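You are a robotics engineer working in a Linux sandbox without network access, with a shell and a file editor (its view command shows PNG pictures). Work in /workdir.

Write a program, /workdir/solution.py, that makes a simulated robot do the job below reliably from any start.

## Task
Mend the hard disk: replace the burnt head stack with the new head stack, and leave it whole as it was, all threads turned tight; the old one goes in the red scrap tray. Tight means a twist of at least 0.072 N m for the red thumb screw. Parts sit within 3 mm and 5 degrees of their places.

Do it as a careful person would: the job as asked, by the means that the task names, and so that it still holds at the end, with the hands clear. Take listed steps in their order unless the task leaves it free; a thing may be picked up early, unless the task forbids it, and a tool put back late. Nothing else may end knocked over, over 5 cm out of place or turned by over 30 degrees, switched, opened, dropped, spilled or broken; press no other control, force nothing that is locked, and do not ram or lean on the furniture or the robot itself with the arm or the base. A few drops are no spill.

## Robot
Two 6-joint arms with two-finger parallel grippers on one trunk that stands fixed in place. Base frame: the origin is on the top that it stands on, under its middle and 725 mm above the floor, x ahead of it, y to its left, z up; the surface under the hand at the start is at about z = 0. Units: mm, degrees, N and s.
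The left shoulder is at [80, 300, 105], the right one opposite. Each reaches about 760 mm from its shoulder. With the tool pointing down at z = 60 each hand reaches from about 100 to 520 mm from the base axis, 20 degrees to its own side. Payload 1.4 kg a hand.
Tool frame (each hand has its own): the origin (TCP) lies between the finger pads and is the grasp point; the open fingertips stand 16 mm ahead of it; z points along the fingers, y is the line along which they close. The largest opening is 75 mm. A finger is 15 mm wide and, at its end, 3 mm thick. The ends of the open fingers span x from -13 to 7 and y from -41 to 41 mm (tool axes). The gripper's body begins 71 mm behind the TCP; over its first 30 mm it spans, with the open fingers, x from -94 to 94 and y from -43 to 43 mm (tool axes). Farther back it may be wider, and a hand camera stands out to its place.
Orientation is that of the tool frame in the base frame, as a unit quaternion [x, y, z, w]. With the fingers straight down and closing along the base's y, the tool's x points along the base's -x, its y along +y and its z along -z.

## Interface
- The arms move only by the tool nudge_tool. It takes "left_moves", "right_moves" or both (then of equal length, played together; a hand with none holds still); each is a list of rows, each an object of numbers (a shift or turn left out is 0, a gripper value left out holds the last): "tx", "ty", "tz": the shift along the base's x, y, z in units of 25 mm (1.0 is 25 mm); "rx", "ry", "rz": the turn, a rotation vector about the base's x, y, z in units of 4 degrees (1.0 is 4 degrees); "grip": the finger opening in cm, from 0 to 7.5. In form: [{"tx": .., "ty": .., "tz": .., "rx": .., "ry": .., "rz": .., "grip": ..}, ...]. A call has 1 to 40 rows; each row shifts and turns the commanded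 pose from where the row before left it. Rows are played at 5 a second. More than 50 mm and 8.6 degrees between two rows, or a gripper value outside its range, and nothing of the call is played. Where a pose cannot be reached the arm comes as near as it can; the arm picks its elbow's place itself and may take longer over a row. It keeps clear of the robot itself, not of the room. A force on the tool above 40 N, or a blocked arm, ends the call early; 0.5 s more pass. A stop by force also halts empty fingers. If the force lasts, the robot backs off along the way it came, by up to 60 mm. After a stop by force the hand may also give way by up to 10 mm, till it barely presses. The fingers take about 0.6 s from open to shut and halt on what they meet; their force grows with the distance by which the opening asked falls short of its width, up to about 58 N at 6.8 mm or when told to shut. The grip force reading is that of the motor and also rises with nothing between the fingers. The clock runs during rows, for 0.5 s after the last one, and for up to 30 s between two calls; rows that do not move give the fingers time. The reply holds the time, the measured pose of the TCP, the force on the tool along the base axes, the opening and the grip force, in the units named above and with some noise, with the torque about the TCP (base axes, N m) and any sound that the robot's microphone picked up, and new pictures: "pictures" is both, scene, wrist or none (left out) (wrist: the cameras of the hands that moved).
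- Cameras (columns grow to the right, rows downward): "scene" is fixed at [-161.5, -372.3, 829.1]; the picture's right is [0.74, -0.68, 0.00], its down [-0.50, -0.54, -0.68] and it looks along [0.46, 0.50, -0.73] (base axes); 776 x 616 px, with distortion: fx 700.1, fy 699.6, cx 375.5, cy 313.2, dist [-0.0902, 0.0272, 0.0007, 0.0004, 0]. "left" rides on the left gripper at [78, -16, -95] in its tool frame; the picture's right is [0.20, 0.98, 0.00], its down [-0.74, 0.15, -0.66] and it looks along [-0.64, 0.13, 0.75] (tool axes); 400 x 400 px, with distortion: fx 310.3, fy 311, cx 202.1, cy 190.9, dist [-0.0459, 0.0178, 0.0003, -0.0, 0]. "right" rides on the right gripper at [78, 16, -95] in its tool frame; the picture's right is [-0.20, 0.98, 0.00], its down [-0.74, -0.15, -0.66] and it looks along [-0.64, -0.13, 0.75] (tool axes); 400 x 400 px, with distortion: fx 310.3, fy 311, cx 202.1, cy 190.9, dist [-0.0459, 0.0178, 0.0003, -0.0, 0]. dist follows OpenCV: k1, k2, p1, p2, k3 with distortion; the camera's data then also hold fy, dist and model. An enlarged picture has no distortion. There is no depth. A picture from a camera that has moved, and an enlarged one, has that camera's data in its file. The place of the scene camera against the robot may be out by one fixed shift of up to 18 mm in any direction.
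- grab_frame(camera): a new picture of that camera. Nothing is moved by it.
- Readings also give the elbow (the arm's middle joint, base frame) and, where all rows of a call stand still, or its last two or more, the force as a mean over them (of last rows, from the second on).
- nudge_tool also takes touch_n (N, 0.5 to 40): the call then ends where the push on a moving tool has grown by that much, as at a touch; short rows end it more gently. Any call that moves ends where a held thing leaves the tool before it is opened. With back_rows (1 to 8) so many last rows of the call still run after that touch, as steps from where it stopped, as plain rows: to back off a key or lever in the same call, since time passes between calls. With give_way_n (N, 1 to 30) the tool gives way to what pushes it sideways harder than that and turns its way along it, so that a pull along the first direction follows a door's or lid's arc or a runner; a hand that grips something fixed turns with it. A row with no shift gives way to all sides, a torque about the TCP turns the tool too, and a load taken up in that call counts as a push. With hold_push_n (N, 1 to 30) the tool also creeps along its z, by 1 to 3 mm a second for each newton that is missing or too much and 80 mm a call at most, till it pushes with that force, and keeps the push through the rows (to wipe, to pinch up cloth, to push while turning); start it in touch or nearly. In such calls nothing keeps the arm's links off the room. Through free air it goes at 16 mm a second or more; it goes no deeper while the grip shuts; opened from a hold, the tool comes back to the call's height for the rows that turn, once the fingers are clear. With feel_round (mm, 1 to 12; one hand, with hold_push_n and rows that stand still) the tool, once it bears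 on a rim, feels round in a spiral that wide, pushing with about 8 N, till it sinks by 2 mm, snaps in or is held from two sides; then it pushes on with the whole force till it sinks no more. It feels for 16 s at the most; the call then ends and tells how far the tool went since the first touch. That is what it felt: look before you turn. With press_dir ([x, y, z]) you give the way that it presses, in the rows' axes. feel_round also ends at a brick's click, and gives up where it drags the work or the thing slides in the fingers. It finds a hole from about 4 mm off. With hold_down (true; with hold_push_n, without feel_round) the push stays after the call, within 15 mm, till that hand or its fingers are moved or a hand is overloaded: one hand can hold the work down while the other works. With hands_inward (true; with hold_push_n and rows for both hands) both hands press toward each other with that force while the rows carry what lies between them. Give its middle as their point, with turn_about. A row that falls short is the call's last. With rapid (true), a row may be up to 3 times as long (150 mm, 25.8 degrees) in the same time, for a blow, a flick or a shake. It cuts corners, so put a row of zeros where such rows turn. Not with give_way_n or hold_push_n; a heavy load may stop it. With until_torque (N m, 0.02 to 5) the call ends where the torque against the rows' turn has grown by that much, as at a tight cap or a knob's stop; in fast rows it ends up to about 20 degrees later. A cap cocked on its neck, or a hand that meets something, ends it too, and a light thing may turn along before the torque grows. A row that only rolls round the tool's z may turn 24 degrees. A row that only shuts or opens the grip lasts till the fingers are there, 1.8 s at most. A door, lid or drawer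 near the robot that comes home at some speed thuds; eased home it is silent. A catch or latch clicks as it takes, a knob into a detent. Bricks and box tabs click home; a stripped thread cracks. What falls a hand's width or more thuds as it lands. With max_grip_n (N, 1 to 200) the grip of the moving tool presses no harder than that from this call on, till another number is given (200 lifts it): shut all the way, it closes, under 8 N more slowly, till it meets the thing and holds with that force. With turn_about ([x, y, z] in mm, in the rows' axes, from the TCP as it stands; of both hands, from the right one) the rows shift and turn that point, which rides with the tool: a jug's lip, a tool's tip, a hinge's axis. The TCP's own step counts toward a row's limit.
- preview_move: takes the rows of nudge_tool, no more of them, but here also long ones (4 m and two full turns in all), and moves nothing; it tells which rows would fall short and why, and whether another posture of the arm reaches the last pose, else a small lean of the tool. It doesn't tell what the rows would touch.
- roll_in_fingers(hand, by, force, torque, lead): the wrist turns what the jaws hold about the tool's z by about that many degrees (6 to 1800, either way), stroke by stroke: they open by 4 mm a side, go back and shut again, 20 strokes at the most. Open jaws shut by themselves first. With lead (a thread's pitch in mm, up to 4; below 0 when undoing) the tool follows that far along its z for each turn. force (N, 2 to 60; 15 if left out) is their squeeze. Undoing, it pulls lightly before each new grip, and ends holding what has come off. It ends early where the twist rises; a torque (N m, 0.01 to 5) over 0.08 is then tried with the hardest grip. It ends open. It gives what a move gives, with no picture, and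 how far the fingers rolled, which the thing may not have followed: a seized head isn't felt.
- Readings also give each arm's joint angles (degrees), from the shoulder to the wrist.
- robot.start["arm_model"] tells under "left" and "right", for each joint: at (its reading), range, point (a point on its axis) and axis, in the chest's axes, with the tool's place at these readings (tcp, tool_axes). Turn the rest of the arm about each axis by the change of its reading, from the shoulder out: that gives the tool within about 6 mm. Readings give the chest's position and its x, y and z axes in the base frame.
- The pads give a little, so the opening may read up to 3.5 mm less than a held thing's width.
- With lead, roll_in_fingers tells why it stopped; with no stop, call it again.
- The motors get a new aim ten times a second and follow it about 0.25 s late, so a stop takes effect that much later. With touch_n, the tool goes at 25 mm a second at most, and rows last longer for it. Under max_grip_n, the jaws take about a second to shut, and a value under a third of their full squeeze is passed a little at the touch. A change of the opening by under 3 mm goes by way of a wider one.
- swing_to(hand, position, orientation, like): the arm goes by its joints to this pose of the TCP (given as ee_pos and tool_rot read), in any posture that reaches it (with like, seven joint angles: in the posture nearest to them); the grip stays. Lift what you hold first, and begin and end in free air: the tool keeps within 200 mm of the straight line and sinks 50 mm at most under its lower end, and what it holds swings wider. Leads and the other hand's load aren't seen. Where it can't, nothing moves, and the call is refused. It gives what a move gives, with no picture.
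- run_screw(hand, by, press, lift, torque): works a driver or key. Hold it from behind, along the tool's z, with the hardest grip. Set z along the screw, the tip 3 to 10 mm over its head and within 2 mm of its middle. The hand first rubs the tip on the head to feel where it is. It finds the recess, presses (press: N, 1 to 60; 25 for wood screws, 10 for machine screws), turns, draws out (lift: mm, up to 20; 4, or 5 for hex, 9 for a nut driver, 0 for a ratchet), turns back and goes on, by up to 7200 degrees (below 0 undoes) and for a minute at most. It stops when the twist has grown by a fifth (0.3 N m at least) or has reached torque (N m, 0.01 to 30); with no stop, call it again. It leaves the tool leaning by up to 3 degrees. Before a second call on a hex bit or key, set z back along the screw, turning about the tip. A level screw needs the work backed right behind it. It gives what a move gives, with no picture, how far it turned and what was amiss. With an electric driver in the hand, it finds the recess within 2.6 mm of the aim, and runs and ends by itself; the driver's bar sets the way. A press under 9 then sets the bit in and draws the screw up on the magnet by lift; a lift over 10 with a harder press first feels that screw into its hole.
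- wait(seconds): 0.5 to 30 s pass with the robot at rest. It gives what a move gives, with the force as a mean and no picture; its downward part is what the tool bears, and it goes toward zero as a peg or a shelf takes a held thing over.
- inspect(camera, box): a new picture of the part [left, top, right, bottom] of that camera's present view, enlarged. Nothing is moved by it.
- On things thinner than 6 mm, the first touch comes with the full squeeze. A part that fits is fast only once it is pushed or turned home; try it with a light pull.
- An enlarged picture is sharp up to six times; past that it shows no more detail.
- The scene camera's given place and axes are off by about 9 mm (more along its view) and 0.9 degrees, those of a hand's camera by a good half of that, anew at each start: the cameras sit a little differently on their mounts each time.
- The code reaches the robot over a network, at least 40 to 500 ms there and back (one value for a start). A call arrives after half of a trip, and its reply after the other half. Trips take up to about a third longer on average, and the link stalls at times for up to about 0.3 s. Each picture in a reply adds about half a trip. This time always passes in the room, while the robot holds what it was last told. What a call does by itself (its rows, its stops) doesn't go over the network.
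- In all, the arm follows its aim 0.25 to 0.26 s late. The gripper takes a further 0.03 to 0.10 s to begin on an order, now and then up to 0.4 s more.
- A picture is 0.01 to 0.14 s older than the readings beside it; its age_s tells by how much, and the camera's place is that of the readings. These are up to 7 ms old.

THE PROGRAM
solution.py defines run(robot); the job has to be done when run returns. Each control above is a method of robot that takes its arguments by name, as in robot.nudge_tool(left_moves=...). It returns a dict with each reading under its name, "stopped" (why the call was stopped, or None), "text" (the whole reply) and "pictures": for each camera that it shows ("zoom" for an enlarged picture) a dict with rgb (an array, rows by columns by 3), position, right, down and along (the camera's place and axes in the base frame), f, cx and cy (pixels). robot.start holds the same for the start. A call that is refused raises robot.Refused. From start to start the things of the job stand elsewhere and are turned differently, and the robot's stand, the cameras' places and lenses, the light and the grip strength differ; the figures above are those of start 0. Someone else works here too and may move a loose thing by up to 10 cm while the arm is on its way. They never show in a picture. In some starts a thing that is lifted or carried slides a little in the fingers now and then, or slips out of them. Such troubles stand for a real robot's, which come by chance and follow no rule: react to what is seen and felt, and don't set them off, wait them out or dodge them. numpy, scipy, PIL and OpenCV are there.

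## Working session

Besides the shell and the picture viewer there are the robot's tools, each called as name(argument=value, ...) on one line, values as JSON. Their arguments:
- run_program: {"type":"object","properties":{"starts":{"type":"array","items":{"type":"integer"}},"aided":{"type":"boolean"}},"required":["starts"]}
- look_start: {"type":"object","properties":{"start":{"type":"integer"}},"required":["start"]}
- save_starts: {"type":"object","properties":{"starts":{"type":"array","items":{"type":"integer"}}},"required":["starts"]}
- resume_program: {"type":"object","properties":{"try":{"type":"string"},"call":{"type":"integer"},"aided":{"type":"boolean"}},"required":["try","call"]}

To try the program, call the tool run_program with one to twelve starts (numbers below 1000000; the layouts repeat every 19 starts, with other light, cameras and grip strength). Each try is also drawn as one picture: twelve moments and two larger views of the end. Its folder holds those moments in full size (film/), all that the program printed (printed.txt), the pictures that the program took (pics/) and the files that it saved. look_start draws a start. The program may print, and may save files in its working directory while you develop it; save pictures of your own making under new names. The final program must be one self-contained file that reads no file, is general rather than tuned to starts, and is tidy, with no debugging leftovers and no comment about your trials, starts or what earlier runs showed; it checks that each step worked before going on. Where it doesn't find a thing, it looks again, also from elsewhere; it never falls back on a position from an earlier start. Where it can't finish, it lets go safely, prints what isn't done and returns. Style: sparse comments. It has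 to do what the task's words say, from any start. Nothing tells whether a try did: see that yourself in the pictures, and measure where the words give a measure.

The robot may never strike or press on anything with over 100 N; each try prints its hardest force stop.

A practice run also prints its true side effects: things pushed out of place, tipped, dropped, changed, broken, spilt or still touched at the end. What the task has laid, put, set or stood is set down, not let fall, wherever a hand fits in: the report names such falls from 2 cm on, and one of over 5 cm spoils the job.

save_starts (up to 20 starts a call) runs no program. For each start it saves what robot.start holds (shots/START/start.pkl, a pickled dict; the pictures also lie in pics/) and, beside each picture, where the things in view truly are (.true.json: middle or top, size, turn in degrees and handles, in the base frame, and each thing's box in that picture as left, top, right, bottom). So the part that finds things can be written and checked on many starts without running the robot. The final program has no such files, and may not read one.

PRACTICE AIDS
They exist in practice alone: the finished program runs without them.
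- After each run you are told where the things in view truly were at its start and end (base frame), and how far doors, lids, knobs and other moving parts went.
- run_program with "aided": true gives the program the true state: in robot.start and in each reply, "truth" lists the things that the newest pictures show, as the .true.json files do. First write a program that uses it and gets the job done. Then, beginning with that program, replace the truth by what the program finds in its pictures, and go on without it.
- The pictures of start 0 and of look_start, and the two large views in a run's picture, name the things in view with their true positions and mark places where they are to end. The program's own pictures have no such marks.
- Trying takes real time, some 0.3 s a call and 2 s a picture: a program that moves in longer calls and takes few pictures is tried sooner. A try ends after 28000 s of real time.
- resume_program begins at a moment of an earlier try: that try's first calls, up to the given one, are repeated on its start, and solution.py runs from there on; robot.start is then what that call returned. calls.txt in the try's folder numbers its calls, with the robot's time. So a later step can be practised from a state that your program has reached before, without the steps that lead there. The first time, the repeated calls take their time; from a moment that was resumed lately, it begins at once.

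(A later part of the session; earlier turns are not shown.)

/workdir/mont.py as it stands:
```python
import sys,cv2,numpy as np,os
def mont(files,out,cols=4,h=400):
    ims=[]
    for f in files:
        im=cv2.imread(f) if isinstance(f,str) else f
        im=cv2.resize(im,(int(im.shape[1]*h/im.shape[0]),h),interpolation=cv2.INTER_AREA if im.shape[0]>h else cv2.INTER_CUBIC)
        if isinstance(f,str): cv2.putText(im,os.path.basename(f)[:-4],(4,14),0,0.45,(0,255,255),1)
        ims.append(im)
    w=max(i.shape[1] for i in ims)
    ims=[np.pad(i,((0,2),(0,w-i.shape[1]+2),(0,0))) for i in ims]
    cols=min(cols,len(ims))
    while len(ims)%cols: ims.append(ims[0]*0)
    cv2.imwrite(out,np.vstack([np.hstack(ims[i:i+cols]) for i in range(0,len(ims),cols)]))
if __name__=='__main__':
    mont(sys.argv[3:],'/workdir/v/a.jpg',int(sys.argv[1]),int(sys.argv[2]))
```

```bash
cd /workdir && cat build.sh && cat src/a_geom.py src/b_vision.py src/c_models.py
```

```text
#!/bin/bash
# usage: build.sh exp/x.py
cd /workdir; cat src/[a-d]_*.py > solution.py; sed -n '1,/^def bundle/p' dbg.py | head -n -1 >> solution.py; cat dev.py "$@" >> solution.py; python3 -m py_compile solution.py
import cv2
import numpy as np
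from scipy.spatial import ConvexHull
from scipy.spatial.transform import Rotation

cv2.setNumThreads(1)

# ---------------------------------------------------------------- geometry (mm, degrees)

UP = np.array([0.0, 0.0, 1.0])
DOWN = np.diag([-1.0, 1.0, -1.0])
norm = np.linalg.norm


def unit(v):
    v = np.asarray(v, float)
    return v / (norm(v, axis=-1, keepdims=True) + 1e-12)


def rotm(v):
    return cv2.Rodrigues(np.radians(np.asarray(v, float)))[0]


def rotv(R):
    return Rotation.from_matrix(R[:3, :3]).as_rotvec(degrees=True)


def rotz(angle):
    return rotm([0, 0, angle])


def pose(p=(0, 0, 0), R=np.eye(3)):
    T = np.eye(4)
    T[:3, :3], T[:3, 3] = R, p
    return T


def flat_pose(x, y, z, yaw=0.0):
    return pose([x, y, z], rotz(yaw))


def inv(T):
    return pose(-T[:3, :3].T @ T[:3, 3], T[:3, :3].T)


def apply(T, X):
    return np.asarray(X, float) @ T[:3, :3].T + T[:3, 3]


def shifted(T, d):
    return pose(T[:3, 3] + d, T[:3, :3])


def twist_pose(x):
    return pose(x[:3], rotm(x[3:]))


def pose_twist(T):
    return np.r_[T[:3, 3], rotv(T)]


def adjoint(T):
    """Takes a small twist in the frame T to the frame in which T is given."""
    R = T[:3, :3]
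    return np.block([[R, np.radians(np.cross(T[:3, 3], R.T).T)], [np.zeros((3, 3)), R]])


def wrap(angle, period=360.0):
    return (angle + period / 2) % period - period / 2


def bearing(v):
    return np.degrees(np.arctan2(v[1], v[0]))


def heading(angle):
    return rotz(angle)[:, 0]


def yaw_of(T):
    return bearing(T[:2, 0])


def tilt_of(T):
    return np.degrees(np.arccos(np.clip(T[2, 2], -1, 1)))


def spread(*sigmas):
    return np.diag(np.square(np.array(sigmas, float)))


def circle(r, x=0.0, y=0.0, n=32):
    a = np.arange(n) * 2 * np.pi / n
    return np.c_[np.cos(a), np.sin(a)] * r / np.cos(np.pi / n) + [x, y]


def rect(x0, x1, y0, y1, r=0.0):
    corners = np.array([[x1 - r, y1 - r], [x0 + r, y1 - r], [x0 + r, y0 + r], [x1 - r, y0 + r]], float)
    if not r:
        return corners
    a = np.radians(np.arange(4)[:, None] * 90 + np.linspace(0, 90, 5))
    return (corners[:, None] + r * np.stack([np.cos(a), np.sin(a)], -1)).reshape(-1, 2)


# ---------------------------------------------------------------- fitting shapes to pictures

# What grows across an edge toward its inside; a minus sign means that it falls.
RED, GREEN, BLUE, LIGHT, ANY = 1, 2, 3, 4, 5


class Picture:
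    """An undistorted picture with its colour features, scaled so that 1 is a clear step."""

    def __init__(self, shot):
        self.rgb = np.ascontiguousarray(shot["rgb"]).astype(np.uint8)
        self.f, self.centre = shot["f"], np.array([shot["cx"], shot["cy"]]) - 0.5
        axes = np.array([shot["right"], shot["down"], shot["along"]]).T
        self.given = pose(shot["position"], Rotation.from_matrix(axes).as_matrix())
        self.size = np.array(self.rgb.shape[1::-1])
        self.blockers = []
        self.smooth = cv2.GaussianBlur(self.rgb.astype(np.float32), (0, 0), 0.8)
        r, g, b = cv2.split(self.smooth)
        total = r + g + b + 24
        light = np.log(total) / 0.25
        self.features = np.stack([(r - g) / total / 0.1, (g - np.maximum(r, b)) / total / 0.05,
                                  (b - g) / total / 0.1, light, light])

    def project(self, P):
        return P[..., :2] / np.maximum(P[..., 2:], 1) * self.f + self.centre

    def rays(self, uv):
        d = (np.asarray(uv, float) - self.centre) / self.f
        return np.concatenate([d, np.ones_like(d[..., :1])], -1)

    def holds(self, uv, margin=0):
        return ((uv >= margin) & (uv <= self.size - 1 - margin)).all(-1)

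    def feature(self, kind, uv):
        u = np.clip(np.rint(uv[..., 0]).astype(np.int32), 0, self.size[0] - 1)
        v = np.clip(np.rint(uv[..., 1]).astype(np.int32), 0, self.size[1] - 1)
        return self.features[abs(kind) - 1, v, u]

    def contrast(self, kind, uv, reach):
        step = self.feature(kind, uv - reach) - self.feature(kind, uv + reach)
        return np.clip(np.where(kind == ANY, abs(step), np.sign(kind) * step), -0.3, 1)


def hull_planes(points, grow=0.0):
    planes = np.unique(ConvexHull(points).equations.round(4), axis=0)
    planes[:, 3] -= grow
    return planes


def hidden(X, eye, solids):
    """Which points have a convex solid between them and the eye."""
    out = np.zeros(len(X), bool)
    for planes in solids:
        start = X @ planes[:, :3].T + planes[:, 3]
        slope = planes[:, :3] @ eye + planes[:, 3] - start
        t = -start / np.where(abs(slope) < 1e-9, 1e-9, slope)
        out |= np.where(slope < 0, t, 0).max(1).clip(0) < np.where(slope < 0, 1, t).min(1).clip(None, 1)
    return out


class Shape:
    """A thing built of upright convex prisms, kept as points along their edges."""

    def __init__(self):
        self.rows = np.zeros((0, 15))
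        self.solids, self.corners, self.names = [], [], []

    def prism(self, name, outline, z0, z1, rim=0, crease=0, step=2.5, foot=None, side=None, top=None):
        """rim, foot and side tell the outline's kind of edge there, crease that of the top's near edges."""
        foot, side = (rim if k is None else k for k in (foot, side))
        part, rows = len(self.names), []
        low = np.c_[outline, np.full(len(outline), z0)]
        high = np.c_[outline if top is None else top, np.full(len(outline), z1)]
        rise = unit(high - low) if z1 > z0 else np.tile(UP, (len(low), 1))
        out = unit(np.cross(np.roll(low, -1, 0) - low, rise))
        loops = [(high, UP, out, rim, crease), (low, -UP, out, foot, 0)] if z1 > z0 else [(high, UP, 0.02 * out - UP, rim, 0)]
        for loop, cap, sides, kind, inner in loops:
            for p, d, n in zip(loop, np.roll(loop, -1, 0) - loop, sides):
                count = max(1, round(norm(d) / step))
                rows += [[*(p + (k + 0.5) / count * d), *unit(d), *cap, *n, kind, inner, part] for k in range(count)]
        count = round((z1 - z0) / step * 1.5)
        for i, (p, d) in enumerate(zip(low, high - low)):
            rows += [[*(p + (k + 0.5) / count * d), *rise[i], *out[i - 1], *out[i], side, 0, part] for k in range(count)]
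        rows = np.array(rows)
        self.rows = np.vstack([self.rows, rows[(rows[:, 12:14] != 0).any(1)]])
        self.names.append(name)
        if z1 > z0:
            every = max(1, len(low) // 16)
            self.corners.append(np.vstack([low[::every], high[::every]]))
            self.solids.append(hull_planes(self.corners[-1], -0.12))
        return self

    def plus(self, other, T=np.eye(4), edges=True):
        both, rows = Shape(), other.rows.copy() if edges else other.rows[:0].copy()
        rows[:, :12] = (rows[:, :12].reshape(-1, 3) @ T[:3, :3].T).reshape(-1, 12)
        rows[:, :3] += T[:3, 3]
        rows[:, 14] += len(self.names)
        both.rows, both.names = np.vstack([self.rows, rows]), self.names + other.names
        both.solids = self.solids + other.solids_at(T)
        both.corners = self.corners + [apply(T, c) for c in other.corners]
        return both

    def solids_at(self, T):
        return [planes @ inv(T) for planes in self.solids]

    def edges(self, pic, T):
        """The edge points in view: row, pixel, outward normal, kind, pixel shift for a twist."""
        eye, rows = inv(T)[:3, 3], self.rows
        sight = unit(eye - rows[:, :3])
        first, second = (sight * rows[:, 6:9]).sum(1), (sight * rows[:, 9:12]).sum(1)
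        both = (first > 0) & (second > 0)
        kind = np.where(both, rows[:, 13], np.where((first > 0) | (second > 0), rows[:, 12], 0)).astype(int)
        P = apply(T, rows[:, :3])
        keep = np.flatnonzero((kind != 0) & (P[:, 2] > 20) & pic.holds(pic.project(P), 4))
        keep = keep[~hidden(P[keep], np.zeros(3), pic.blockers)]
        keep = keep[~hidden(rows[keep, :3], eye, self.solids)]
        rows, P, R = rows[keep], P[keep], T[:3, :3]
        flow = np.zeros((len(P), 2, 3))
        flow[:, 0, 0] = flow[:, 1, 1] = 1
        flow[:, :, 2] = -P[:, :2] / P[:, 2:]
        flow = (flow * (pic.f / P[:, 2, None, None])) @ R
        facing = np.where(first[keep, None] > 0, rows[:, 6:9], rows[:, 9:12])
        other = rows[:, 6:9] + rows[:, 9:12] - facing
        outward = other - facing * (other * facing).sum(1, keepdims=True)
        normal = unit(np.einsum("nij,nj->ni", flow, rows[:, 3:6])[:, ::-1] * [1, -1])
        normal *= np.sign(np.einsum("ni,nij,nj->n", normal, flow, outward))[:, None]
        flow = np.concatenate([flow, np.radians(np.cross(rows[:, None, :3], flow))], 2)
        return keep, pic.project(P), normal, kind[keep], flow


def find_edges(pic, uv, normal, kind, reach):
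    """Offset along each normal of the best edge of its kind, and how clear that edge is."""
    s = np.arange(-reach - 2, reach + 3, dtype=np.float32)
    line = (uv[:, None] + normal[:, None] * s[:, None]).astype(np.float32)
    aside = (normal[:, None, ::-1] * [1.5, -1.5]).astype(np.float32)
    colour = sum(cv2.remap(pic.smooth, line + k * aside, None, cv2.INTER_LINEAR,
                           borderMode=cv2.BORDER_REPLICATE) for k in (-1, 0, 1)) / 3
    slope = norm(colour[:, 2:] - colour[:, :-2], axis=2)
    low, mid, high = slope[:, :-2], slope[:, 1:-1], slope[:, 2:]
    sharp = mid / (norm(colour[:, 2:-2], axis=2) + 30)
    fits = pic.contrast(kind[:, None], line[:, 2:-2], normal[:, None] * 2.5).clip(0)
    score = np.where(kind[:, None] == ANY, 1, fits) * sharp / (sharp + 0.08) * ((mid >= low) & (mid > high))
    i = np.arange(len(uv))
    k = (score * (1 - 0.4 * (s[2:-2] / reach) ** 2)).argmax(1)
    bend = np.maximum(2 * mid[i, k] - low[i, k] - high[i, k], 1e-6)
    return s[2:-2][k] + np.clip((high[i, k] - low[i, k]) / bend / 2, -0.5, 0.5), score[i, k]


def search(pic, shape, T, cov, tries=1200):
    """Coarse random search for the pose whose outline stands out best."""
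    _, uv, normal, kind, flow = shape.edges(pic, T)
    rng = np.random.default_rng(0)
    if len(uv) < 8:
        return T
    pick = rng.permutation(len(uv))[:160]
    uv, normal, flow = (a[pick].astype(np.float32) for a in (uv, normal, flow))
    best, root = np.zeros((1, 6)), np.linalg.cholesky(cov + 1e-9 * np.eye(6))
    blur = np.median(norm(flow @ root, axis=(1, 2)))
    while blur > 1.5:
        x = best[rng.integers(len(best), size=tries)] + rng.normal(size=(tries, 6)) @ root.T
        x[:len(best)] = best
        at = uv + (x.astype(np.float32) @ flow.reshape(-1, 6).T).reshape(tries, -1, 2)
        reach = rng.uniform(2, 2.5 + blur / 3, (len(uv), 1)).astype(np.float32)
        score = (pic.contrast(kind[pick], at, normal * reach) * pic.holds(at)).mean(1)
        best = x[np.argsort(-score)[:10]]
        root, blur, tries = root * 0.55, blur * 0.55, max(400, tries * 2 // 3)
    return T @ twist_pose(best[0])


class Fit:
    """The pose of a shape in a camera's frame, from pictures taken at one place."""

    def __init__(self, pics, shape, T, cov, coarse=True, tries=1200):
        guess, prior = T, np.linalg.inv(cov + 1e-9 * np.eye(6))
        if coarse:
            T = search(pics[0], shape, T, cov, tries)
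        self.shape, self.info, self.share, self.count, self.matches = shape, np.zeros((6, 6)), 0.0, 0, []
        for reach in (7, 4, 3):
            self.matches = []
            for pic in pics:
                keep, uv, normal, kind, flow = shape.edges(pic, T)
                if len(keep):
                    offset, score = find_edges(pic, uv, normal, kind, reach)
                    self.matches.append((keep, offset, score, np.einsum("ni,nij->nj", normal, flow), uv, normal, pic))
            if not self.matches:
                break
            keep, offset, score, J = (np.concatenate([m[i] for m in self.matches]) for i in range(4))
            x, away = np.zeros(6), pose_twist(inv(guess) @ T)
            for width in np.geomspace(reach, max(0.6, reach / 6), 6):
                miss = offset - J @ x
                weight = np.where(score > 0.15, score, 0) / (1 + (miss / width) ** 2) ** 2
                self.info = (J.T * weight) @ J
                x = np.linalg.solve(self.info + prior, (J.T * weight) @ offset - prior @ away)
            T = T @ twist_pose(x)
            self.parts, self.good = shape.rows[keep, 14].astype(int), (score > 0.2) & (abs(offset - J @ x) < 1.5)
            self.share, self.count = self.good.mean(), self.good.sum()
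        self.T, self.cov = T, np.linalg.inv(self.info + prior)

    def seen(self, name):
        """How many edge points of that part were found, and how many were looked for."""
        if not self.matches:
            return 0, 0
        mine = np.isin(self.parts, [i for i, n in enumerate(self.shape.names) if n == name])
        return self.good[mine].sum(), mine.sum()


# ---------------------------------------------------------------- the things

TIP = 15.8
SCREW_SEATS = [(-66, 43.5), (66, -43.5), (-66, -43.5), (66, 43.5)]
COVER_TOP = 30.8
HOLDER_HOLES = [-48, -16, 16, 48]


def fingers(opening, kind):
    shape = Shape()
    for k in (-1, 1):
        end = rect(-5.8, 5.8, *sorted(k * (opening / 2 + np.array([0, 2.9]))))
        knee = rect(-29.1, 5.8, *sorted(k * (opening / 2 + np.array([0.5, 7.7]))))
        shape.prism("finger", knee, -11, TIP, kind, step=1, foot=0, top=end)
    return shape


def hand_hulls(opening):
    hulls = [[[x, y, z] for x in (-94, 20) for y in (-60, 60) for z in (-66, -100)]]
    for k in (-1, 1):
        rings = [[[x, k * (opening / 2 + y), z] for x in xs for y in (0, thick)]
                 for xs, thick, z in (((-5.8, 5.8), 2.9, TIP), ((-29.1, 5.8), 7.7, -11), ((-82, 7), 34, -71))]
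        hulls += [rings[0] + rings[1], rings[1] + rings[2]]
    return np.array(hulls, float)


def cradle():
    shape = Shape().prism("cradle", rect(-78.9, 78.9, -56.15, 56.15), 0, 11.1, BLUE, step=4)
    shape.prism("tab", rect(-11, 11, -69, 69), 0, 3)
    for y in (-63.4, 63.4):
        shape.prism("bolt", circle(2.95, 0, y, 12), 3.8, 3.8, LIGHT)
    return shape


def cover():
    shape = Shape().prism("cover", rect(-73.3, 73.3, -50.6, 50.6), 13.2, COVER_TOP, -GREEN, step=4, foot=LIGHT, side=0)
    shape.prism("label", rect(-62.06, -24.56, -33.06, 33.06), COVER_TOP, COVER_TOP, LIGHT)
    shape.prism("stripe", rect(-24.56, -18.06, -33.06, 33.06), COVER_TOP, COVER_TOP, RED)
    shape.prism("knob", circle(9), 32.6, 47.9, GREEN, foot=0)
    return shape.prism("flange", circle(12.95), COVER_TOP, 32.6, GREEN)


def body():
    shape = cradle().prism("rim", rect(-73.3, 73.3, -50.6, 50.6), 5, 13.2)
    for x, y in SCREW_SEATS:
        shape.prism("post", circle(4.5, x, y), 14, 25.5, side=ANY).prism("post", circle(3.66, x, y, 16), 28.5, 28.5, ANY)
        shape.prism("post", circle(1.76, x, y, 12), 28.5, 28.5, -LIGHT)
    shape.prism("floor", rect(-69.45, 69.45, -47, 47), 13.9, 13.9, LIGHT, step=4)
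    shape.prism("socket", rect(-66.3, -53.7, 8.2, 31.8, 1), 13.9, 19.2, -LIGHT)
    shape.prism("socket", rect(-64.55, -55.45, 11.9, 28.1), 19.2, 19.2, -BLUE, step=1.5)
    shape.prism("platter", circle(47.5, 21, 0, 96), 18, 23.8, ANY, ANY, step=4, foot=0, side=0)
    shape.prism("spindle", circle(16, 21), 25.2, 25.2, ANY)
    for y in (-4, 4):
        ramp = Shape().prism("ramp", rect(45.1, 52, y - 1.45, y + 1.45), 13.9, 26.1, -BLUE, step=1.5)
        shape = shape.plus(ramp, flat_pose(-40, -8, 0, 69))
    return shape


def screw():
    """Its origin is the tip."""
    shape = Shape().prism("head", circle(7.26, n=96), 11.45, 20.7, RED, step=1, side=0)
    shape.prism("face", circle(6.46, n=48), 21.7, 21.7, ANY)
    return shape.prism("shaft", circle(1.52, n=24), 0.43, 11.45, foot=ANY)


def holder():
    shape = Shape().prism("bar", rect(-64, 64, -13, 13, 3), 0, 11.8, -GREEN, step=3)
    for x in HOLDER_HOLES:
        shape.prism("hole", circle(2.1, x, 0, 16), 12, 12, -LIGHT)
    return shape
```

```bash
cd /workdir && cat src/d_arm.py dev.py
```

```text
# ---------------------------------------------------------------- arms

JOINTS = [0, 1, 3, 4, 5, 6]
SHOULDER, ROLL, FINE = 1, 5, [1, 3, 4, 5]
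FRICTION = np.array([0.55, 1.3, 0.95, 0.75, 0.85, 0.8])  # degrees by which a joint trails its aim
LAG = np.array([0, 0, 0, 0.45, 0.45, 0.45])  # rows by which the wrist trails the big joints
PACE = np.array([5, 4, 6, 8, 8, 16])  # degrees a row
STIFFNESS = np.radians([80, 80, 80, 10, 10, 10]) * 1000  # N mm per degree


class Failure(Exception):
    pass


class Stopped(Failure):
    pass


def eased(rows):
    """Shares of a way, one a row, with a gentle start and end."""
    count = int(rows) + 1
    return np.r_[[0.4][:count - 1], np.arange(1, count), count - 0.3, count] / count


class Kinematics:
    """The arm's chain, with a Kalman filter on how the true tool pose differs from the readings."""

    OFFSET, SAG, SLACK, BASE, TIP, LOCAL = (slice(6 * i, 6 * i + 6) for i in range(6))
    LOCAL_COV = spread(0.5, 0.5, 0.5, 0.15, 0.15, 0.15)

    def __init__(self, model, chest):
        self.q0 = np.array(model["at"])[JOINTS]
        self.points = apply(chest, np.array(model["point"])[JOINTS])
        self.axes = unit(np.array(model["axis"])[JOINTS]) @ chest[:3, :3].T
        self.low, self.high = np.array(model["range"])[JOINTS].T
        self.home = chest @ pose(model["tcp"], Rotation.from_matrix(np.array(model["tool_axes"]).T).as_matrix())
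        self.x = np.r_[np.zeros(6), 0, 0.2, 0, 0.8, 0.6, 0, -0.12, -0.04, 0, -0.05, -0.05, -0.05, np.zeros(18)]
        self.cov = spread(1, 1, 1, 2, 2, 3, 0, 0.3, 0.4, 1, 1, 0, *[0.04] * 6,
                          10, 10, 4, 1, 1, 1.5, 1, 1, 1, 0.4, 0.4, 0.4, *np.sqrt(np.diag(self.LOCAL_COV)))
        self.slack = np.zeros(6)

    def read(self, q):
        """The pose as the robot reads it, and its change for a degree of each joint."""
        T, points, axes = np.eye(4), [], []
        for p, a, turn in zip(self.points, self.axes, q - self.q0):
            points.append(T[:3, :3] @ p + T[:3, 3])
            axes.append(T[:3, :3] @ a)
            R = rotm(a * turn)
            T = T @ pose(p - R @ p, R)
        T, axes = T @ self.home, np.array(axes)
        return T, np.vstack([np.radians(np.cross(axes, T[:3, 3] - points)).T, axes.T])

    def errors(self, q):
        T, J = self.read(q)
        load = -(np.degrees(J[2]) + np.cross(J[3:].T, T[:3, :3] @ [-40, 0, -110])[:, 2]) / 100
        return self.x[self.OFFSET] + self.x[self.SAG] * load + self.x[self.SLACK] * self.slack, load

    def true(self, q):
        T, J = self.read(q + self.errors(q)[0])
        return twist_pose(self.x[self.BASE]) @ T @ twist_pose(self.x[self.TIP] + self.x[self.LOCAL]), J

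    def solve(self, goal, q, chain=None):
        for _ in range(30):
            T, J = (chain or self.true)(q)
            miss = np.r_[goal[:3, 3] - T[:3, 3], rotv(goal @ inv(T))]
            step = np.linalg.lstsq(J, miss, rcond=1e-4)[0]
            q = q + step * min(1, 25 / (abs(step).max() + 1e-9))
            if abs(miss).max() < 0.1:
                return q
        return None

    def allows(self, q, margin=2.0):
        return q is not None and (q > self.low + margin).all() and (q < self.high - margin).all()

    def travel(self, dq):
        self.slack = np.clip(self.slack + np.sign(dq) * (abs(dq) - 0.03).clip(0) / 0.12, -1, 1)
        keep = np.exp(-norm(dq) / 40)
        self.x[self.LOCAL] *= keep
        self.cov[self.LOCAL] *= keep
        self.cov[:, self.LOCAL] *= keep
        self.cov[self.LOCAL, self.LOCAL] += (1 - keep ** 2) * self.LOCAL_COV

    def sensitivity(self, q):
        """The tool's twist, in its own frame, for each of the filter's numbers."""
        T, J = self.true(q)
        J = np.vstack([T[:3, :3].T @ J[:3], T[:3, :3].T @ J[3:]])
        return np.hstack([J, J * self.errors(q)[1], J * self.slack, adjoint(inv(T)), np.eye(6), np.eye(6)])

    def learn(self, q, seen, place, noise):
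        """A thing known to be at `place` was seen at `seen` in the tool's frame."""
        before = self.x.copy()
        self.cov[self.LOCAL, self.LOCAL] += 0.1 * self.LOCAL_COV
        for _ in range(3):
            H = adjoint(inv(seen)) @ self.sensitivity(q)
            miss = pose_twist(inv(self.true(q)[0] @ seen) @ place)
            gain = self.cov @ H.T @ np.linalg.inv(H @ self.cov @ H.T + noise)
            self.x = before + gain @ (miss + H @ (self.x - before))
        self.cov = self.cov - gain @ H @ self.cov
        self.cov = (self.cov + self.cov.T) / 2


class Arm:
    """Steers one arm by its joints, aiming past each joint's friction."""

    def __init__(self, robot, side):
        start = robot.start
        self.robot, self.side = robot, side
        self.kin = Kinematics(start["arm_model"][side], pose(start["chest position"], np.array(start["chest axes"]).T))
        self.q, self.aim = self.kin.q0.copy(), self.kin.q0.copy()
        self.lead = np.array([-FRICTION, FRICTION])
        self.take(start)
        self.mount = inv(self.kin.home) @ Picture(start["pictures"][side]).given
        self.foot, self.adrift = self.kin.points[0], False

    @property
    def tool(self):
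        return self.kin.true(self.q)[0]

    @property
    def camera(self):
        return self.tool @ self.mount

    def take(self, reply, via=()):
        self.reply, self.opening = reply, reply[self.side + "_opening"]
        q = np.array(reply[self.side + "_joint angles"])[JOINTS]
        T, J = self.kin.read(q)
        J = J[:3]
        q += J.T @ np.linalg.solve(J @ J.T + 9 * np.eye(3), reply[self.side + "_ee_pos"] - T[:3, 3])
        for step in np.diff([self.q, *via, q], axis=0):
            self.kin.travel(step)
        self.q = q

    def play(self, aims, via=(), **options):
        """Each aim is a set of joint angles, or a number for the fingers' opening."""
        rows, aim, last = [], self.aim, self.kin.read(self.aim)[0]
        for item in aims:
            if np.ndim(item) == 0:
                rows.append({"grip": float(item) / 10})
                continue
            aim, T = item, self.kin.read(item)[0]
            step = np.r_[(T[:3, 3] - last[:3, 3]) / 25, rotv(T @ inv(last)) / 4]
            if norm(step[:3]) > 1.95 or norm(step[3:]) > 2.1:
                options["rapid"] = True
            rows.append(dict(zip(("tx", "ty", "tz", "rx", "ry", "rz"), step.round(6).tolist())))
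            last = T
        self.take(self.robot.nudge_tool(**{self.side + "_moves": rows}, **options), via)
        self.aim = aim
        if self.reply["stopped"]:
            self.aim, self.adrift = self.q, True
            raise Stopped(self.reply["stopped"])

    def leads(self, q):
        lead = self.lead.copy()
        lead[:, SHOULDER] *= norm((self.kin.read(q)[0][:3, 3] - self.foot)[:2]) / 320
        return lead

    def leading(self, path, q, lean):
        """Aims that pull the joints along a path, and the pull that is left at its end."""
        aims = []
        for step, to in zip(np.diff([q, *path], axis=0), path):
            lean = np.where(abs(step) > 0.02, np.where(step > 0, *self.leads(to)[::-1]), lean)
            aims.append(to + lean + LAG * step)
        return aims, lean

    def follow(self, path, adapt=0.25):
        """Runs through joint angles, one set a row, and leaves each joint at rest within its friction."""
        start, end = self.q, path[-1]
        aims, lean = self.leading(path, start, self.aim - start)
        aims += [end + lean] * 2 + [end + self.leads(end).mean(0)]
        for i in range(0, len(aims), 40):
            self.play(aims[i:i + 40], path[:-2][i:i + 38])
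        moved = np.flatnonzero(abs(end - [start, *path][-3:][0]) > 0.02)
        way = (lean[moved] > 0).astype(int)
        self.lead[way, moved] += adapt * (end - self.q)[moved].clip(-0.4, 0.4)
        self.lead = np.sign(self.lead) * abs(self.lead).clip(0.35 * FRICTION, 1.8 * FRICTION)

    def trace(self, poses, q=None):
        path = [self.q if q is None else q]
        for T in poses:
            path.append(self.kin.solve(T, path[-1]))
            if not self.kin.allows(path[-1], 0):
                raise Failure("a pose is out of reach")
        return path[1:]

    def line(self, goal, speed=12.0):
        start = self.tool
        shift, spin = goal[:3, 3] - start[:3, 3], rotv(goal @ inv(start))
        shares = eased(max(norm(shift) / speed, norm(spin) / 12))
        return self.trace([pose(start[:3, 3] + s * shift, rotm(s * spin) @ start[:3, :3]) for s in shares])

    def move(self, goal, speed=12.0, adapt=0.25):
        self.follow(self.line(goal, speed), adapt)

    def posture(self, goal):
        """The joint angles for a pose, or None."""
        turn = np.sign(self.kin.axes[[0, ROLL], 2])
        out = bearing(goal[:3, 3] - self.foot)
        roll = wrap(bearing(-goal[:3, 0]) - out)
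        q = self.kin.solve(goal, np.array([turn[0] * out, 20, 95, 65, 90, turn[1] * roll]))
        return q if self.kin.allows(q) else None

    def raised(self, q, height):
        for _ in range(3):
            T, J = self.kin.true(q)
            q = q + np.eye(6)[SHOULDER] * max(0, height - T[2, 3]) / J[2, SHOULDER]
        return q

    def travel(self, goal, height):
        """Up, over by the joints no lower than that height, and down."""
        end = self.posture(goal)
        if end is None:
            raise Failure("a pose is out of reach")
        stops, path = [self.q, self.raised(self.q, height), self.raised(end, height), end], []
        for i, (a, b) in enumerate(zip(stops, stops[1:])):
            if i == 1 or abs(b - a).max() > 0.02:
                leg = [a + s * (b - a) for s in eased((abs(b - a) / PACE).max())]
                path += [self.raised(q, height) for q in leg] if i == 1 else leg
        self.follow(path)

    def fine_step(self, goal, point):
        """The turn of shoulder and wrist alone that takes a point of the tool and its heading to the goal."""
        T, J = self.kin.true(self.q)
        lever = T[:3, :3] @ point
        J = np.vstack([J[:3] + np.radians(np.cross(J[3:].T, lever)).T, J[5]])
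        step = np.zeros(6)
        step[FINE] = np.linalg.solve(J[:, FINE], [*(apply(goal, point) - apply(T, point)), rotv(goal @ inv(T))[2]])
        return step, J

    def settle(self, goal, point, within, turn=2.0, height=None):
        """Trims the wrist till the shoulder alone would bring the point home; with `height`, does that too."""
        for _ in range(7):
            step, J = self.fine_step(goal, point)
            off = abs(step) * norm(J[:3], axis=0) > [0, height or np.inf, 0, within, within, np.inf]
            off[ROLL] = abs(step[ROLL]) > turn
            if not off[ROLL]:
                step[FINE[:3]] += np.linalg.solve(J[:3, FINE[:3]], J[:3, ROLL] * step[ROLL])
                off[3:5] = abs(step[3:5]) * norm(J[:3, 3:5], axis=0) > within
            log(" settle", step * norm(J[:3], axis=0), self.lead[:, 3:].ravel())  # dev
            if not off.any():
                break
            self.follow([self.q + step * off], 0.6)

    def grip(self, width, force=None):
        self.play([width], **({} if force is None else {"max_grip_n": force}))


import pickle,traceback,time
np.set_printoptions(precision=2,suppress=True,linewidth=200)
_f=open('log.txt','w');REC=[];SHOTS=[]
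def log(*a): print(*[round(float(x),2) if isinstance(x,(float,np.floating)) else x for x in a],file=_f,flush=True)
class Rec:
    def __init__(s,r): s.r=r;s.start=r.start;s.Refused=r.Refused
    def __reduce__(s): return (int,())
    def __getattr__(s,k):
        fn=getattr(s.r,k)
        def call(**kw):
            t=time.time();out=fn(**kw);REC.append((k,kw,{**{a:b for a,b in out.items() if a!='pictures'},'real':time.time()-t}));return out
        return call
def dump(**kw): pickle.dump(dict(rec=REC,shots=SHOTS,**kw),open('rec.pkl','wb'))
def truth(rep,name): return [o for o in rep.get('truth',[]) if o['name']==name and 'centre' in o]
def run(robot):
    try: main(Rec(robot))
    except Exception: log(traceback.format_exc());print('EXC',traceback.format_exc()[-300:])
    dump(start={a:b for a,b in robot.start.items() if a!='pictures'})
def save_state(name,arms,**kw):
    pickle.dump(dict(arms=[{**{k:v for k,v in a.__dict__.items() if k not in('robot',)},'kin':a.kin.__dict__} for a in arms],**kw),open(name+'.pkl','wb'));log('CHECKPOINT',name,len(REC))
def load_state(path,robot,cls):
    D=pickle.load(open(path,'rb'));arms=[]
    for d in D['arms']:
        a=cls.__new__(cls);a.__dict__.update(d);a.kin=Kinematics.__new__(Kinematics);a.kin.__dict__.update(d['kin']);a.robot=robot;arms.append(a)
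    return arms,D
```

```bash
cd /workdir && cat exp/base.py exp/e13.py; cat sh.py; cat exp/off.py
```

```text
CLOSED=cradle().plus(cover())
for x,y in SCREW_SEATS: CLOSED=CLOSED.plus(screw(),flat_pose(x,y,23))
def shoot(a,box=(0,0,400,400),tag=''):
    rep=a.robot.inspect(camera=a.side,box=[int(b) for b in box]);shot=rep['pictures']['zoom']
    SHOTS.append(dict(tag=tag,shot=shot,q=a.q,cam=a.camera,mount=a.mount,opening=a.opening,side=a.side,truth=rep.get('truth')))
    p=Picture(shot);p.blockers=[hull_planes(apply(inv(a.mount),h),1.2) for h in hand_hulls(a.opening)];return p
def zoom(a,P,r,tag=''):
    c=apply(inv(a.camera),P);uv=c[:2]/c[2]*310+200;h=max(33,r/c[2]*310);uv=uv.clip(h,400-h)
    return shoot(a,[*(uv-h),*(uv+h)],tag)
def scene(robot,P,r,tag=''):
    s=Picture(robot.start['pictures']['scene']) if not hasattr(scene,'s') else scene.s
    c=apply(inv(s.given),P);uv=s.project(c);h=np.array([776/616,1])*r/c[2]*s.f
    rep=robot.inspect(camera='scene',box=[int(b) for b in (*(uv-h).clip(0),*np.minimum(uv+h,[776,616]))]);SHOTS.append(dict(tag='scene '+tag,shot=rep['pictures']['zoom'],truth=rep.get('truth')));return rep
def cal_mount(a):
    pics=[shoot(a),shoot(a,[70,30,330,290])]
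    for p in pics:p.blockers=[]
    f=Fit(pics,fingers(a.opening,-LIGHT),inv(a.mount),spread(4,4,4,.2,.2,.2))
    f=Fit(pics,fingers(a.opening,ANY),f.T,spread(2,2,2,.2,.2,.2),coarse=False)
    log('mount',pose_twist(inv(a.mount)@inv(f.T)),f.share);a.mount=inv(f.T)
def look(a,shape,W,tag='',learn=True):
    p=shoot(a,tag=tag);seen=inv(a.tool)@W;H=adjoint(inv(seen))@a.kin.sensitivity(a.q);cov=H@a.kin.cov@H.T+spread(1,1,1,.3,.3,.3)
    f=Fit([p],shape,inv(a.camera)@W,cov,tries=2500);f=Fit([p],shape,f.T,spread(3,3,3,2,2,2),coarse=False)
    log('look',tag,f.share,f.count,'miss',pose_twist(inv(W)@a.camera@f.T),'tcp',(W@inv(f.T)@inv(a.mount))[:3,3]-a.tool[:3,3])
    SHOTS[-1]['T']=f.T
    if f.share>.5 and learn:a.kin.learn(a.q,a.mount@f.T,W,f.cov+spread(.1,.1,.1,.03,.03,.03))
    return f
def toolpose(a,p,roll=0,lean=0): return pose(p,rotz(bearing(np.array(p)-a.foot)+roll)@DOWN@rotm([0,lean,0]))
def short(r,s): return (r['stopped'],r[s+'_ee_pos'],r[s+'_joint angles'],r[s+'_wrist_force'],r[s+'_ft_torque'],r[s+'_opening'],r[s+'_grasp_force'],r['clock'],[l for l in r['text'].split('\n') if not l.startswith(('left_','right_','chest','clock','truth'))])
BASE=cradle().plus(cover());SCREW=screw();HOLDER=holder();GP=np.array([0,0,10.])
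def screw_z(a,W,seat,z=0,tag=''):
    f=look(a,BASE,W,tag)
    p=zoom(a,apply(W,[*seat,39+z]),18,tag);g=Fit([p],SCREW,f.T@flat_pose(*seat,23+z),spread(.3,.3,2,.01,.01,.01))
    e=pose_twist(inv(f.T@flat_pose(*seat,23))@g.T);log('screw',e[:3],g.share,'in tool',apply(a.mount@g.T,[0,0,16]),[(o['centre'],o['yaw'],o['tilt']) for o in truth(SHOTS[-1],'red thumb screw') if norm(np.array(o['centre'][:2])-apply(W,[*seat,0])[:2])<20])
    return e[2]
def setup(robot):
    c=truth(robot.start,'hard disk cover')[0]['centre'];W=flat_pose(c[0],c[1],0)
    a=Arm(robot,'left');cal_mount(a)
    for d,roll in (([-10,20,100],0),([0,10,90],70),([-30,10,90],-70)):
        a.travel(toolpose(a,apply(W,d),roll),85);look(a,CLOSED,W)
    return a,W
def on(a,P,roll,lean=0): return toolpose(a,P,roll,lean)@pose(-GP)
def ring(a,P,r0,r1,lean,q=None):
    return a.trace([on(a,P,r0+s*(r1-r0),lean) for s in eased(abs(r1-r0)/21)],q)
def stroke(a,P,r0,r1,force,lean=0):
    p1=ring(a,P-UP,r0,r1,lean);p2=ring(a,P+UP*.5,r1,r0,lean,p1[-1])
    a1,l1=a.leading(p1,a.q,a.aim-a.q);a2,l2=a.leading(p2,p1[-1],l1)
    a.play([0]+a1+[28]+a2+[p2[-1]+l2],(p1+p2)[:-2],max_grip_n=force)
    log('stroke',apply(a.tool,GP)-P,a.aim-a.q,a.reply['clock'])
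def measure(a,shape,place,cov,pics,tag=''):
    f=Fit(pics,shape,inv(a.camera)@place,cov);f=Fit(pics,shape,f.T,cov,coarse=False);SHOTS[-1].setdefault('fits',{})[tag]=f.T
    log(' measure',tag,f.share,f.count,pose_twist(inv(place)@a.camera@f.T),np.sqrt(np.diag(f.cov)));return a.camera@f.T
def unscrew(a,W,seat):
    P=apply(W,[*seat,39]);a.grip(28)
    for lean in (0,-4,-8,-12):
        ok=[r for r in range(-130,131,5) if a.kin.allows(a.posture(on(a,P+UP*5,r,lean)),4)]
        if len(ok)>46 and np.ptp(ok)==5*len(ok)-5:break
    r0,r1=ok[0],ok[-1];log('range',lean,r0,r1)
    a.travel(on(a,P+UP*20,0,lean),75);look(a,BASE,W);a.move(on(a,P+UP*3,0,lean));a.follow(ring(a,P+UP,0,r0,lean));look(a,BASE,W)
    a.settle(on(a,P,r0,lean),GP,.7,height=.6);turned=0
    while turned<2150:
        stroke(a,P+UP*turned/720,r0,r1,25,lean);turned+=r1-r0
    z=screw_z(a,W,seat,3);P=P+UP*z
    a.settle(on(a,P,r0,lean),GP,.5,height=.6);a.grip(0,25);a.follow(ring(a,P,r0,20,lean),0)
    a.move(shifted(a.tool,UP*16),3,0);return pose([0,0,26],DOWN)
def to_holder(a,held,H,x):
    a.travel(toolpose(a,apply(H,[x,0,12+26+25])),85)
    for k,dz in enumerate((3,2,2,2,2,2,2)):
        pics=[shoot(a,tag='h'),zoom(a,apply(a.tool,[0,0,20]),22,'hz')]
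        held=inv(a.tool)@measure(a,SCREW,a.tool@held,spread(1.5,.3,1.5,.3,1,.01),pics[1:],'screw')
        for p in pics:p.blockers+=[hull_planes(apply(inv(a.mount)@held,c),1) for c in SCREW.corners]
        H=measure(a,HOLDER,H,spread(4,4,1.5,.3,.3,3) if k==0 else spread(1,1,1,.3,.3,1),pics,'holder')
        mouth=apply(H,[x,0,12]);goal=shifted(a.tool,mouth-apply(a.tool,held[:3,3]))
        if k==0: a.move(shifted(goal,UP*3));continue
        a.settle(goal,held[:3,3],.25)
        step,J=a.fine_step(goal,held[:3,3]);e=np.eye(6)[1];d=step[1]-3/J[2,1]
        a.follow([a.q+e*d*s for s in eased(4)],0);rel=apply(a.tool,held[:3,3])-mouth;log('peck',k,rel)
        if rel[2]<-1.5:break
        a.move(shifted(goal,UP*2.5))
    a.move(shifted(goal,-UP*10),3,0);log('down',apply(a.tool,held[:3,3])-mouth);a.grip(26);zoom(a,mouth+UP*8,22,'in');log([(o['centre'],o['tilt']) for o in truth(SHOTS[-1],'red thumb screw')+truth(SHOTS[-1],'screw holder')])
    a.move(shifted(a.tool,UP*20));return H
BODY=body()
def tr(*names): log([(o['name'],o['centre'],o['yaw'],o['tilt']) for n in names for o in truth(SHOTS[-1],n)])
def main(robot):
    (a,),D=load_state('/workdir/runs/012_start18/seen.pkl',robot,Arm);W=D['W'];scene.s=Picture(pickle.load(open('/workdir/shots/18/start.pkl','rb'))['pictures']['scene'])
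    PIV=W@flat_pose(-40,-8,0,69)
    def grasp(x,tipz): return PIV@pose([x,0,tipz+TIP],rotz(180)@DOWN)
    def views(P,tag,r,rolls=(-100,-50,10,90),h=50,learn=False):
        for roll in rolls:
            a.travel(toolpose(a,P+UP*h,roll),60)
            look(a,BODY,W,tag) if learn else shoot(a,tag=tag)
            zoom(a,P,r,tag+'z')
    for name,T,o,dest in (('top magnet',grasp(-20,22),52,[107,-85,-18]),('burnt head stack',grasp(-.5,21),19,[175,150,-11])):
        a.grip(o);a.travel(shifted(T,UP*22),60);look(a,BODY,W);a.move(shifted(T,UP*10));look(a,BODY,W);a.settle(shifted(T,UP*5),GP,.3,1);a.move(pose([*a.tool[:2,3]*.5+T[:2,3]*.5,T[2,3]],T[:3,:3]),4);look(a,BODY,W,'at');a.settle(T,GP,.5,1,.6)
        a.grip(0,35);log(name,a.opening,pose_twist(inv(T)@a.tool));look(a,BODY,W,'grip');zoom(a,apply(a.tool,GP),30,'gripz');T0=a.tool
        for dz in (3,8,16):
            a.move(shifted(T0,UP*dz),3,0);log(dz,a.tool[:3,3]-T0[:3,3],a.reply['left_wrist_force']);look(a,BODY,W,'lift');zoom(a,apply(a.tool,GP),40,'liftz');tr(name,'hard disk body')
        scene(robot,a.tool[:3,3]-UP*15,50,'held')
        G=shifted(T,dest);a.travel(shifted(G,UP*25),75);shoot(a,tag='carry');zoom(a,apply(a.tool,GP),40,'carryz');tr(name)
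        a.move(shifted(G,-UP*1.5),5,0);log('down',a.tool[:3,3]-G[:3,3]);a.grip(o+8);a.move(shifted(a.tool,UP*30));a.grip(75)
        views(apply(G,GP),name,45,(-100,-10,90));tr(name)
        if name=='top magnet':views(apply(PIV,[-10,0,20]),'nomag',40,(-100,0,100),40,True)
    views(apply(PIV,[-10,0,20]),'empty',35,(-105,-50,0,50,105),35,True)
    scene(robot,np.array([320,-10,5]),40,'magnet');scene(robot,np.array([395,260,5]),80,'tray')
    views(np.array([122,93,5.]),'new',50,(-60,0,60),50);tr('new head stack')
    a.travel(toolpose(a,np.array([260,330,90])),85);scene(robot,apply(W,[-40,0,15]),55,'empty');scene(robot,np.array([115,84,5]),55,'new');scene(robot,np.array([0,0,100]),150,'pole')
    a.grip(60);save_state('empty',[a],W=W,H=D['H'])
    a.travel(toolpose(a,np.array([290,200,80])),80)
    for k in range(15):
        q=a.q;e=np.eye(6)[4]*[0,.3,1.1][k//5]*(-1)**k;a.play([a.aim+e]*3+[a.aim]);log('noop',e[4],a.q-q)
    T0=a.kin.read(a.aim)[0]
    for b in (0,45):
      for yaw in range(-180,31,30):
        poses=[T0,pose([250,60,60],rotz(-60)@DOWN)]+[pose(heading(b)*r+UP*22,rotz(yaw)@DOWN) for r in range(220,55,-5)]
        rows=[dict(zip(("tx","ty","tz","rx","ry","rz"),np.r_[(q[:3,3]-p[:3,3])/25,rotv(q@inv(p))/4].tolist())) for p,q in zip(poses,poses[1:])]
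        try: log('pole',b,yaw,robot.preview_move(left_moves=rows)['text'][:420].replace('\n','|'))
        except Exception as e: log(e)
import pickle,sys,cv2,numpy as np
from mont import mont
def load(run): return pickle.load(open(f'/workdir/runs/{run}/rec.pkl','rb'))
def img(s,i=''):
    im=np.clip(255*(s['shot']['rgb'][:,:,::-1]/255.)**.8,0,255).astype(np.uint8).copy();cv2.putText(im,f"{i} {s['tag']}",(4,14),0,.5,(0,255,255));return im
if __name__=='__main__':
    S=load(sys.argv[1])['shots']
    if len(sys.argv)==2: print([(i,s['tag']) for i,s in enumerate(S)])
    else:
        idx=[]
        for a in sys.argv[4:]:
            if ':' in a: idx+=list(range(len(S)))[slice(*[int(x) if x else None for x in a.split(':')])]
            elif a.lstrip('-').isdigit(): idx.append(int(a))
            else: idx+=[i for i,s in enumerate(S) if s['tag']==a]
        mont([img(S[i],i) for i in idx],'/workdir/v/a.jpg',int(sys.argv[2]),int(sys.argv[3]))
import sys,pickle,time,glob; sys.path[:0]=['exp','.']
for f in sorted(glob.glob('src/[a-d]_*.py'))+['dbg.py']: exec(compile(open(f).read(),f,'exec'))
from mont import mont
from sh import load,img
np.set_printoptions(precision=2,suppress=True,linewidth=200)
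def pic_of(s):
    p=Picture(s['shot'])
    if 'mount' in s:p.blockers=[hull_planes(apply(inv(s['mount']),h),1.2) for h in hand_hulls(s['opening'])]
    return p
def back(p,T,uv,z):
    C=inv(T);d=C[:3,:3]@p.rays(uv);return C[:3,3]+d*(z-C[2,3])/d[2]
```

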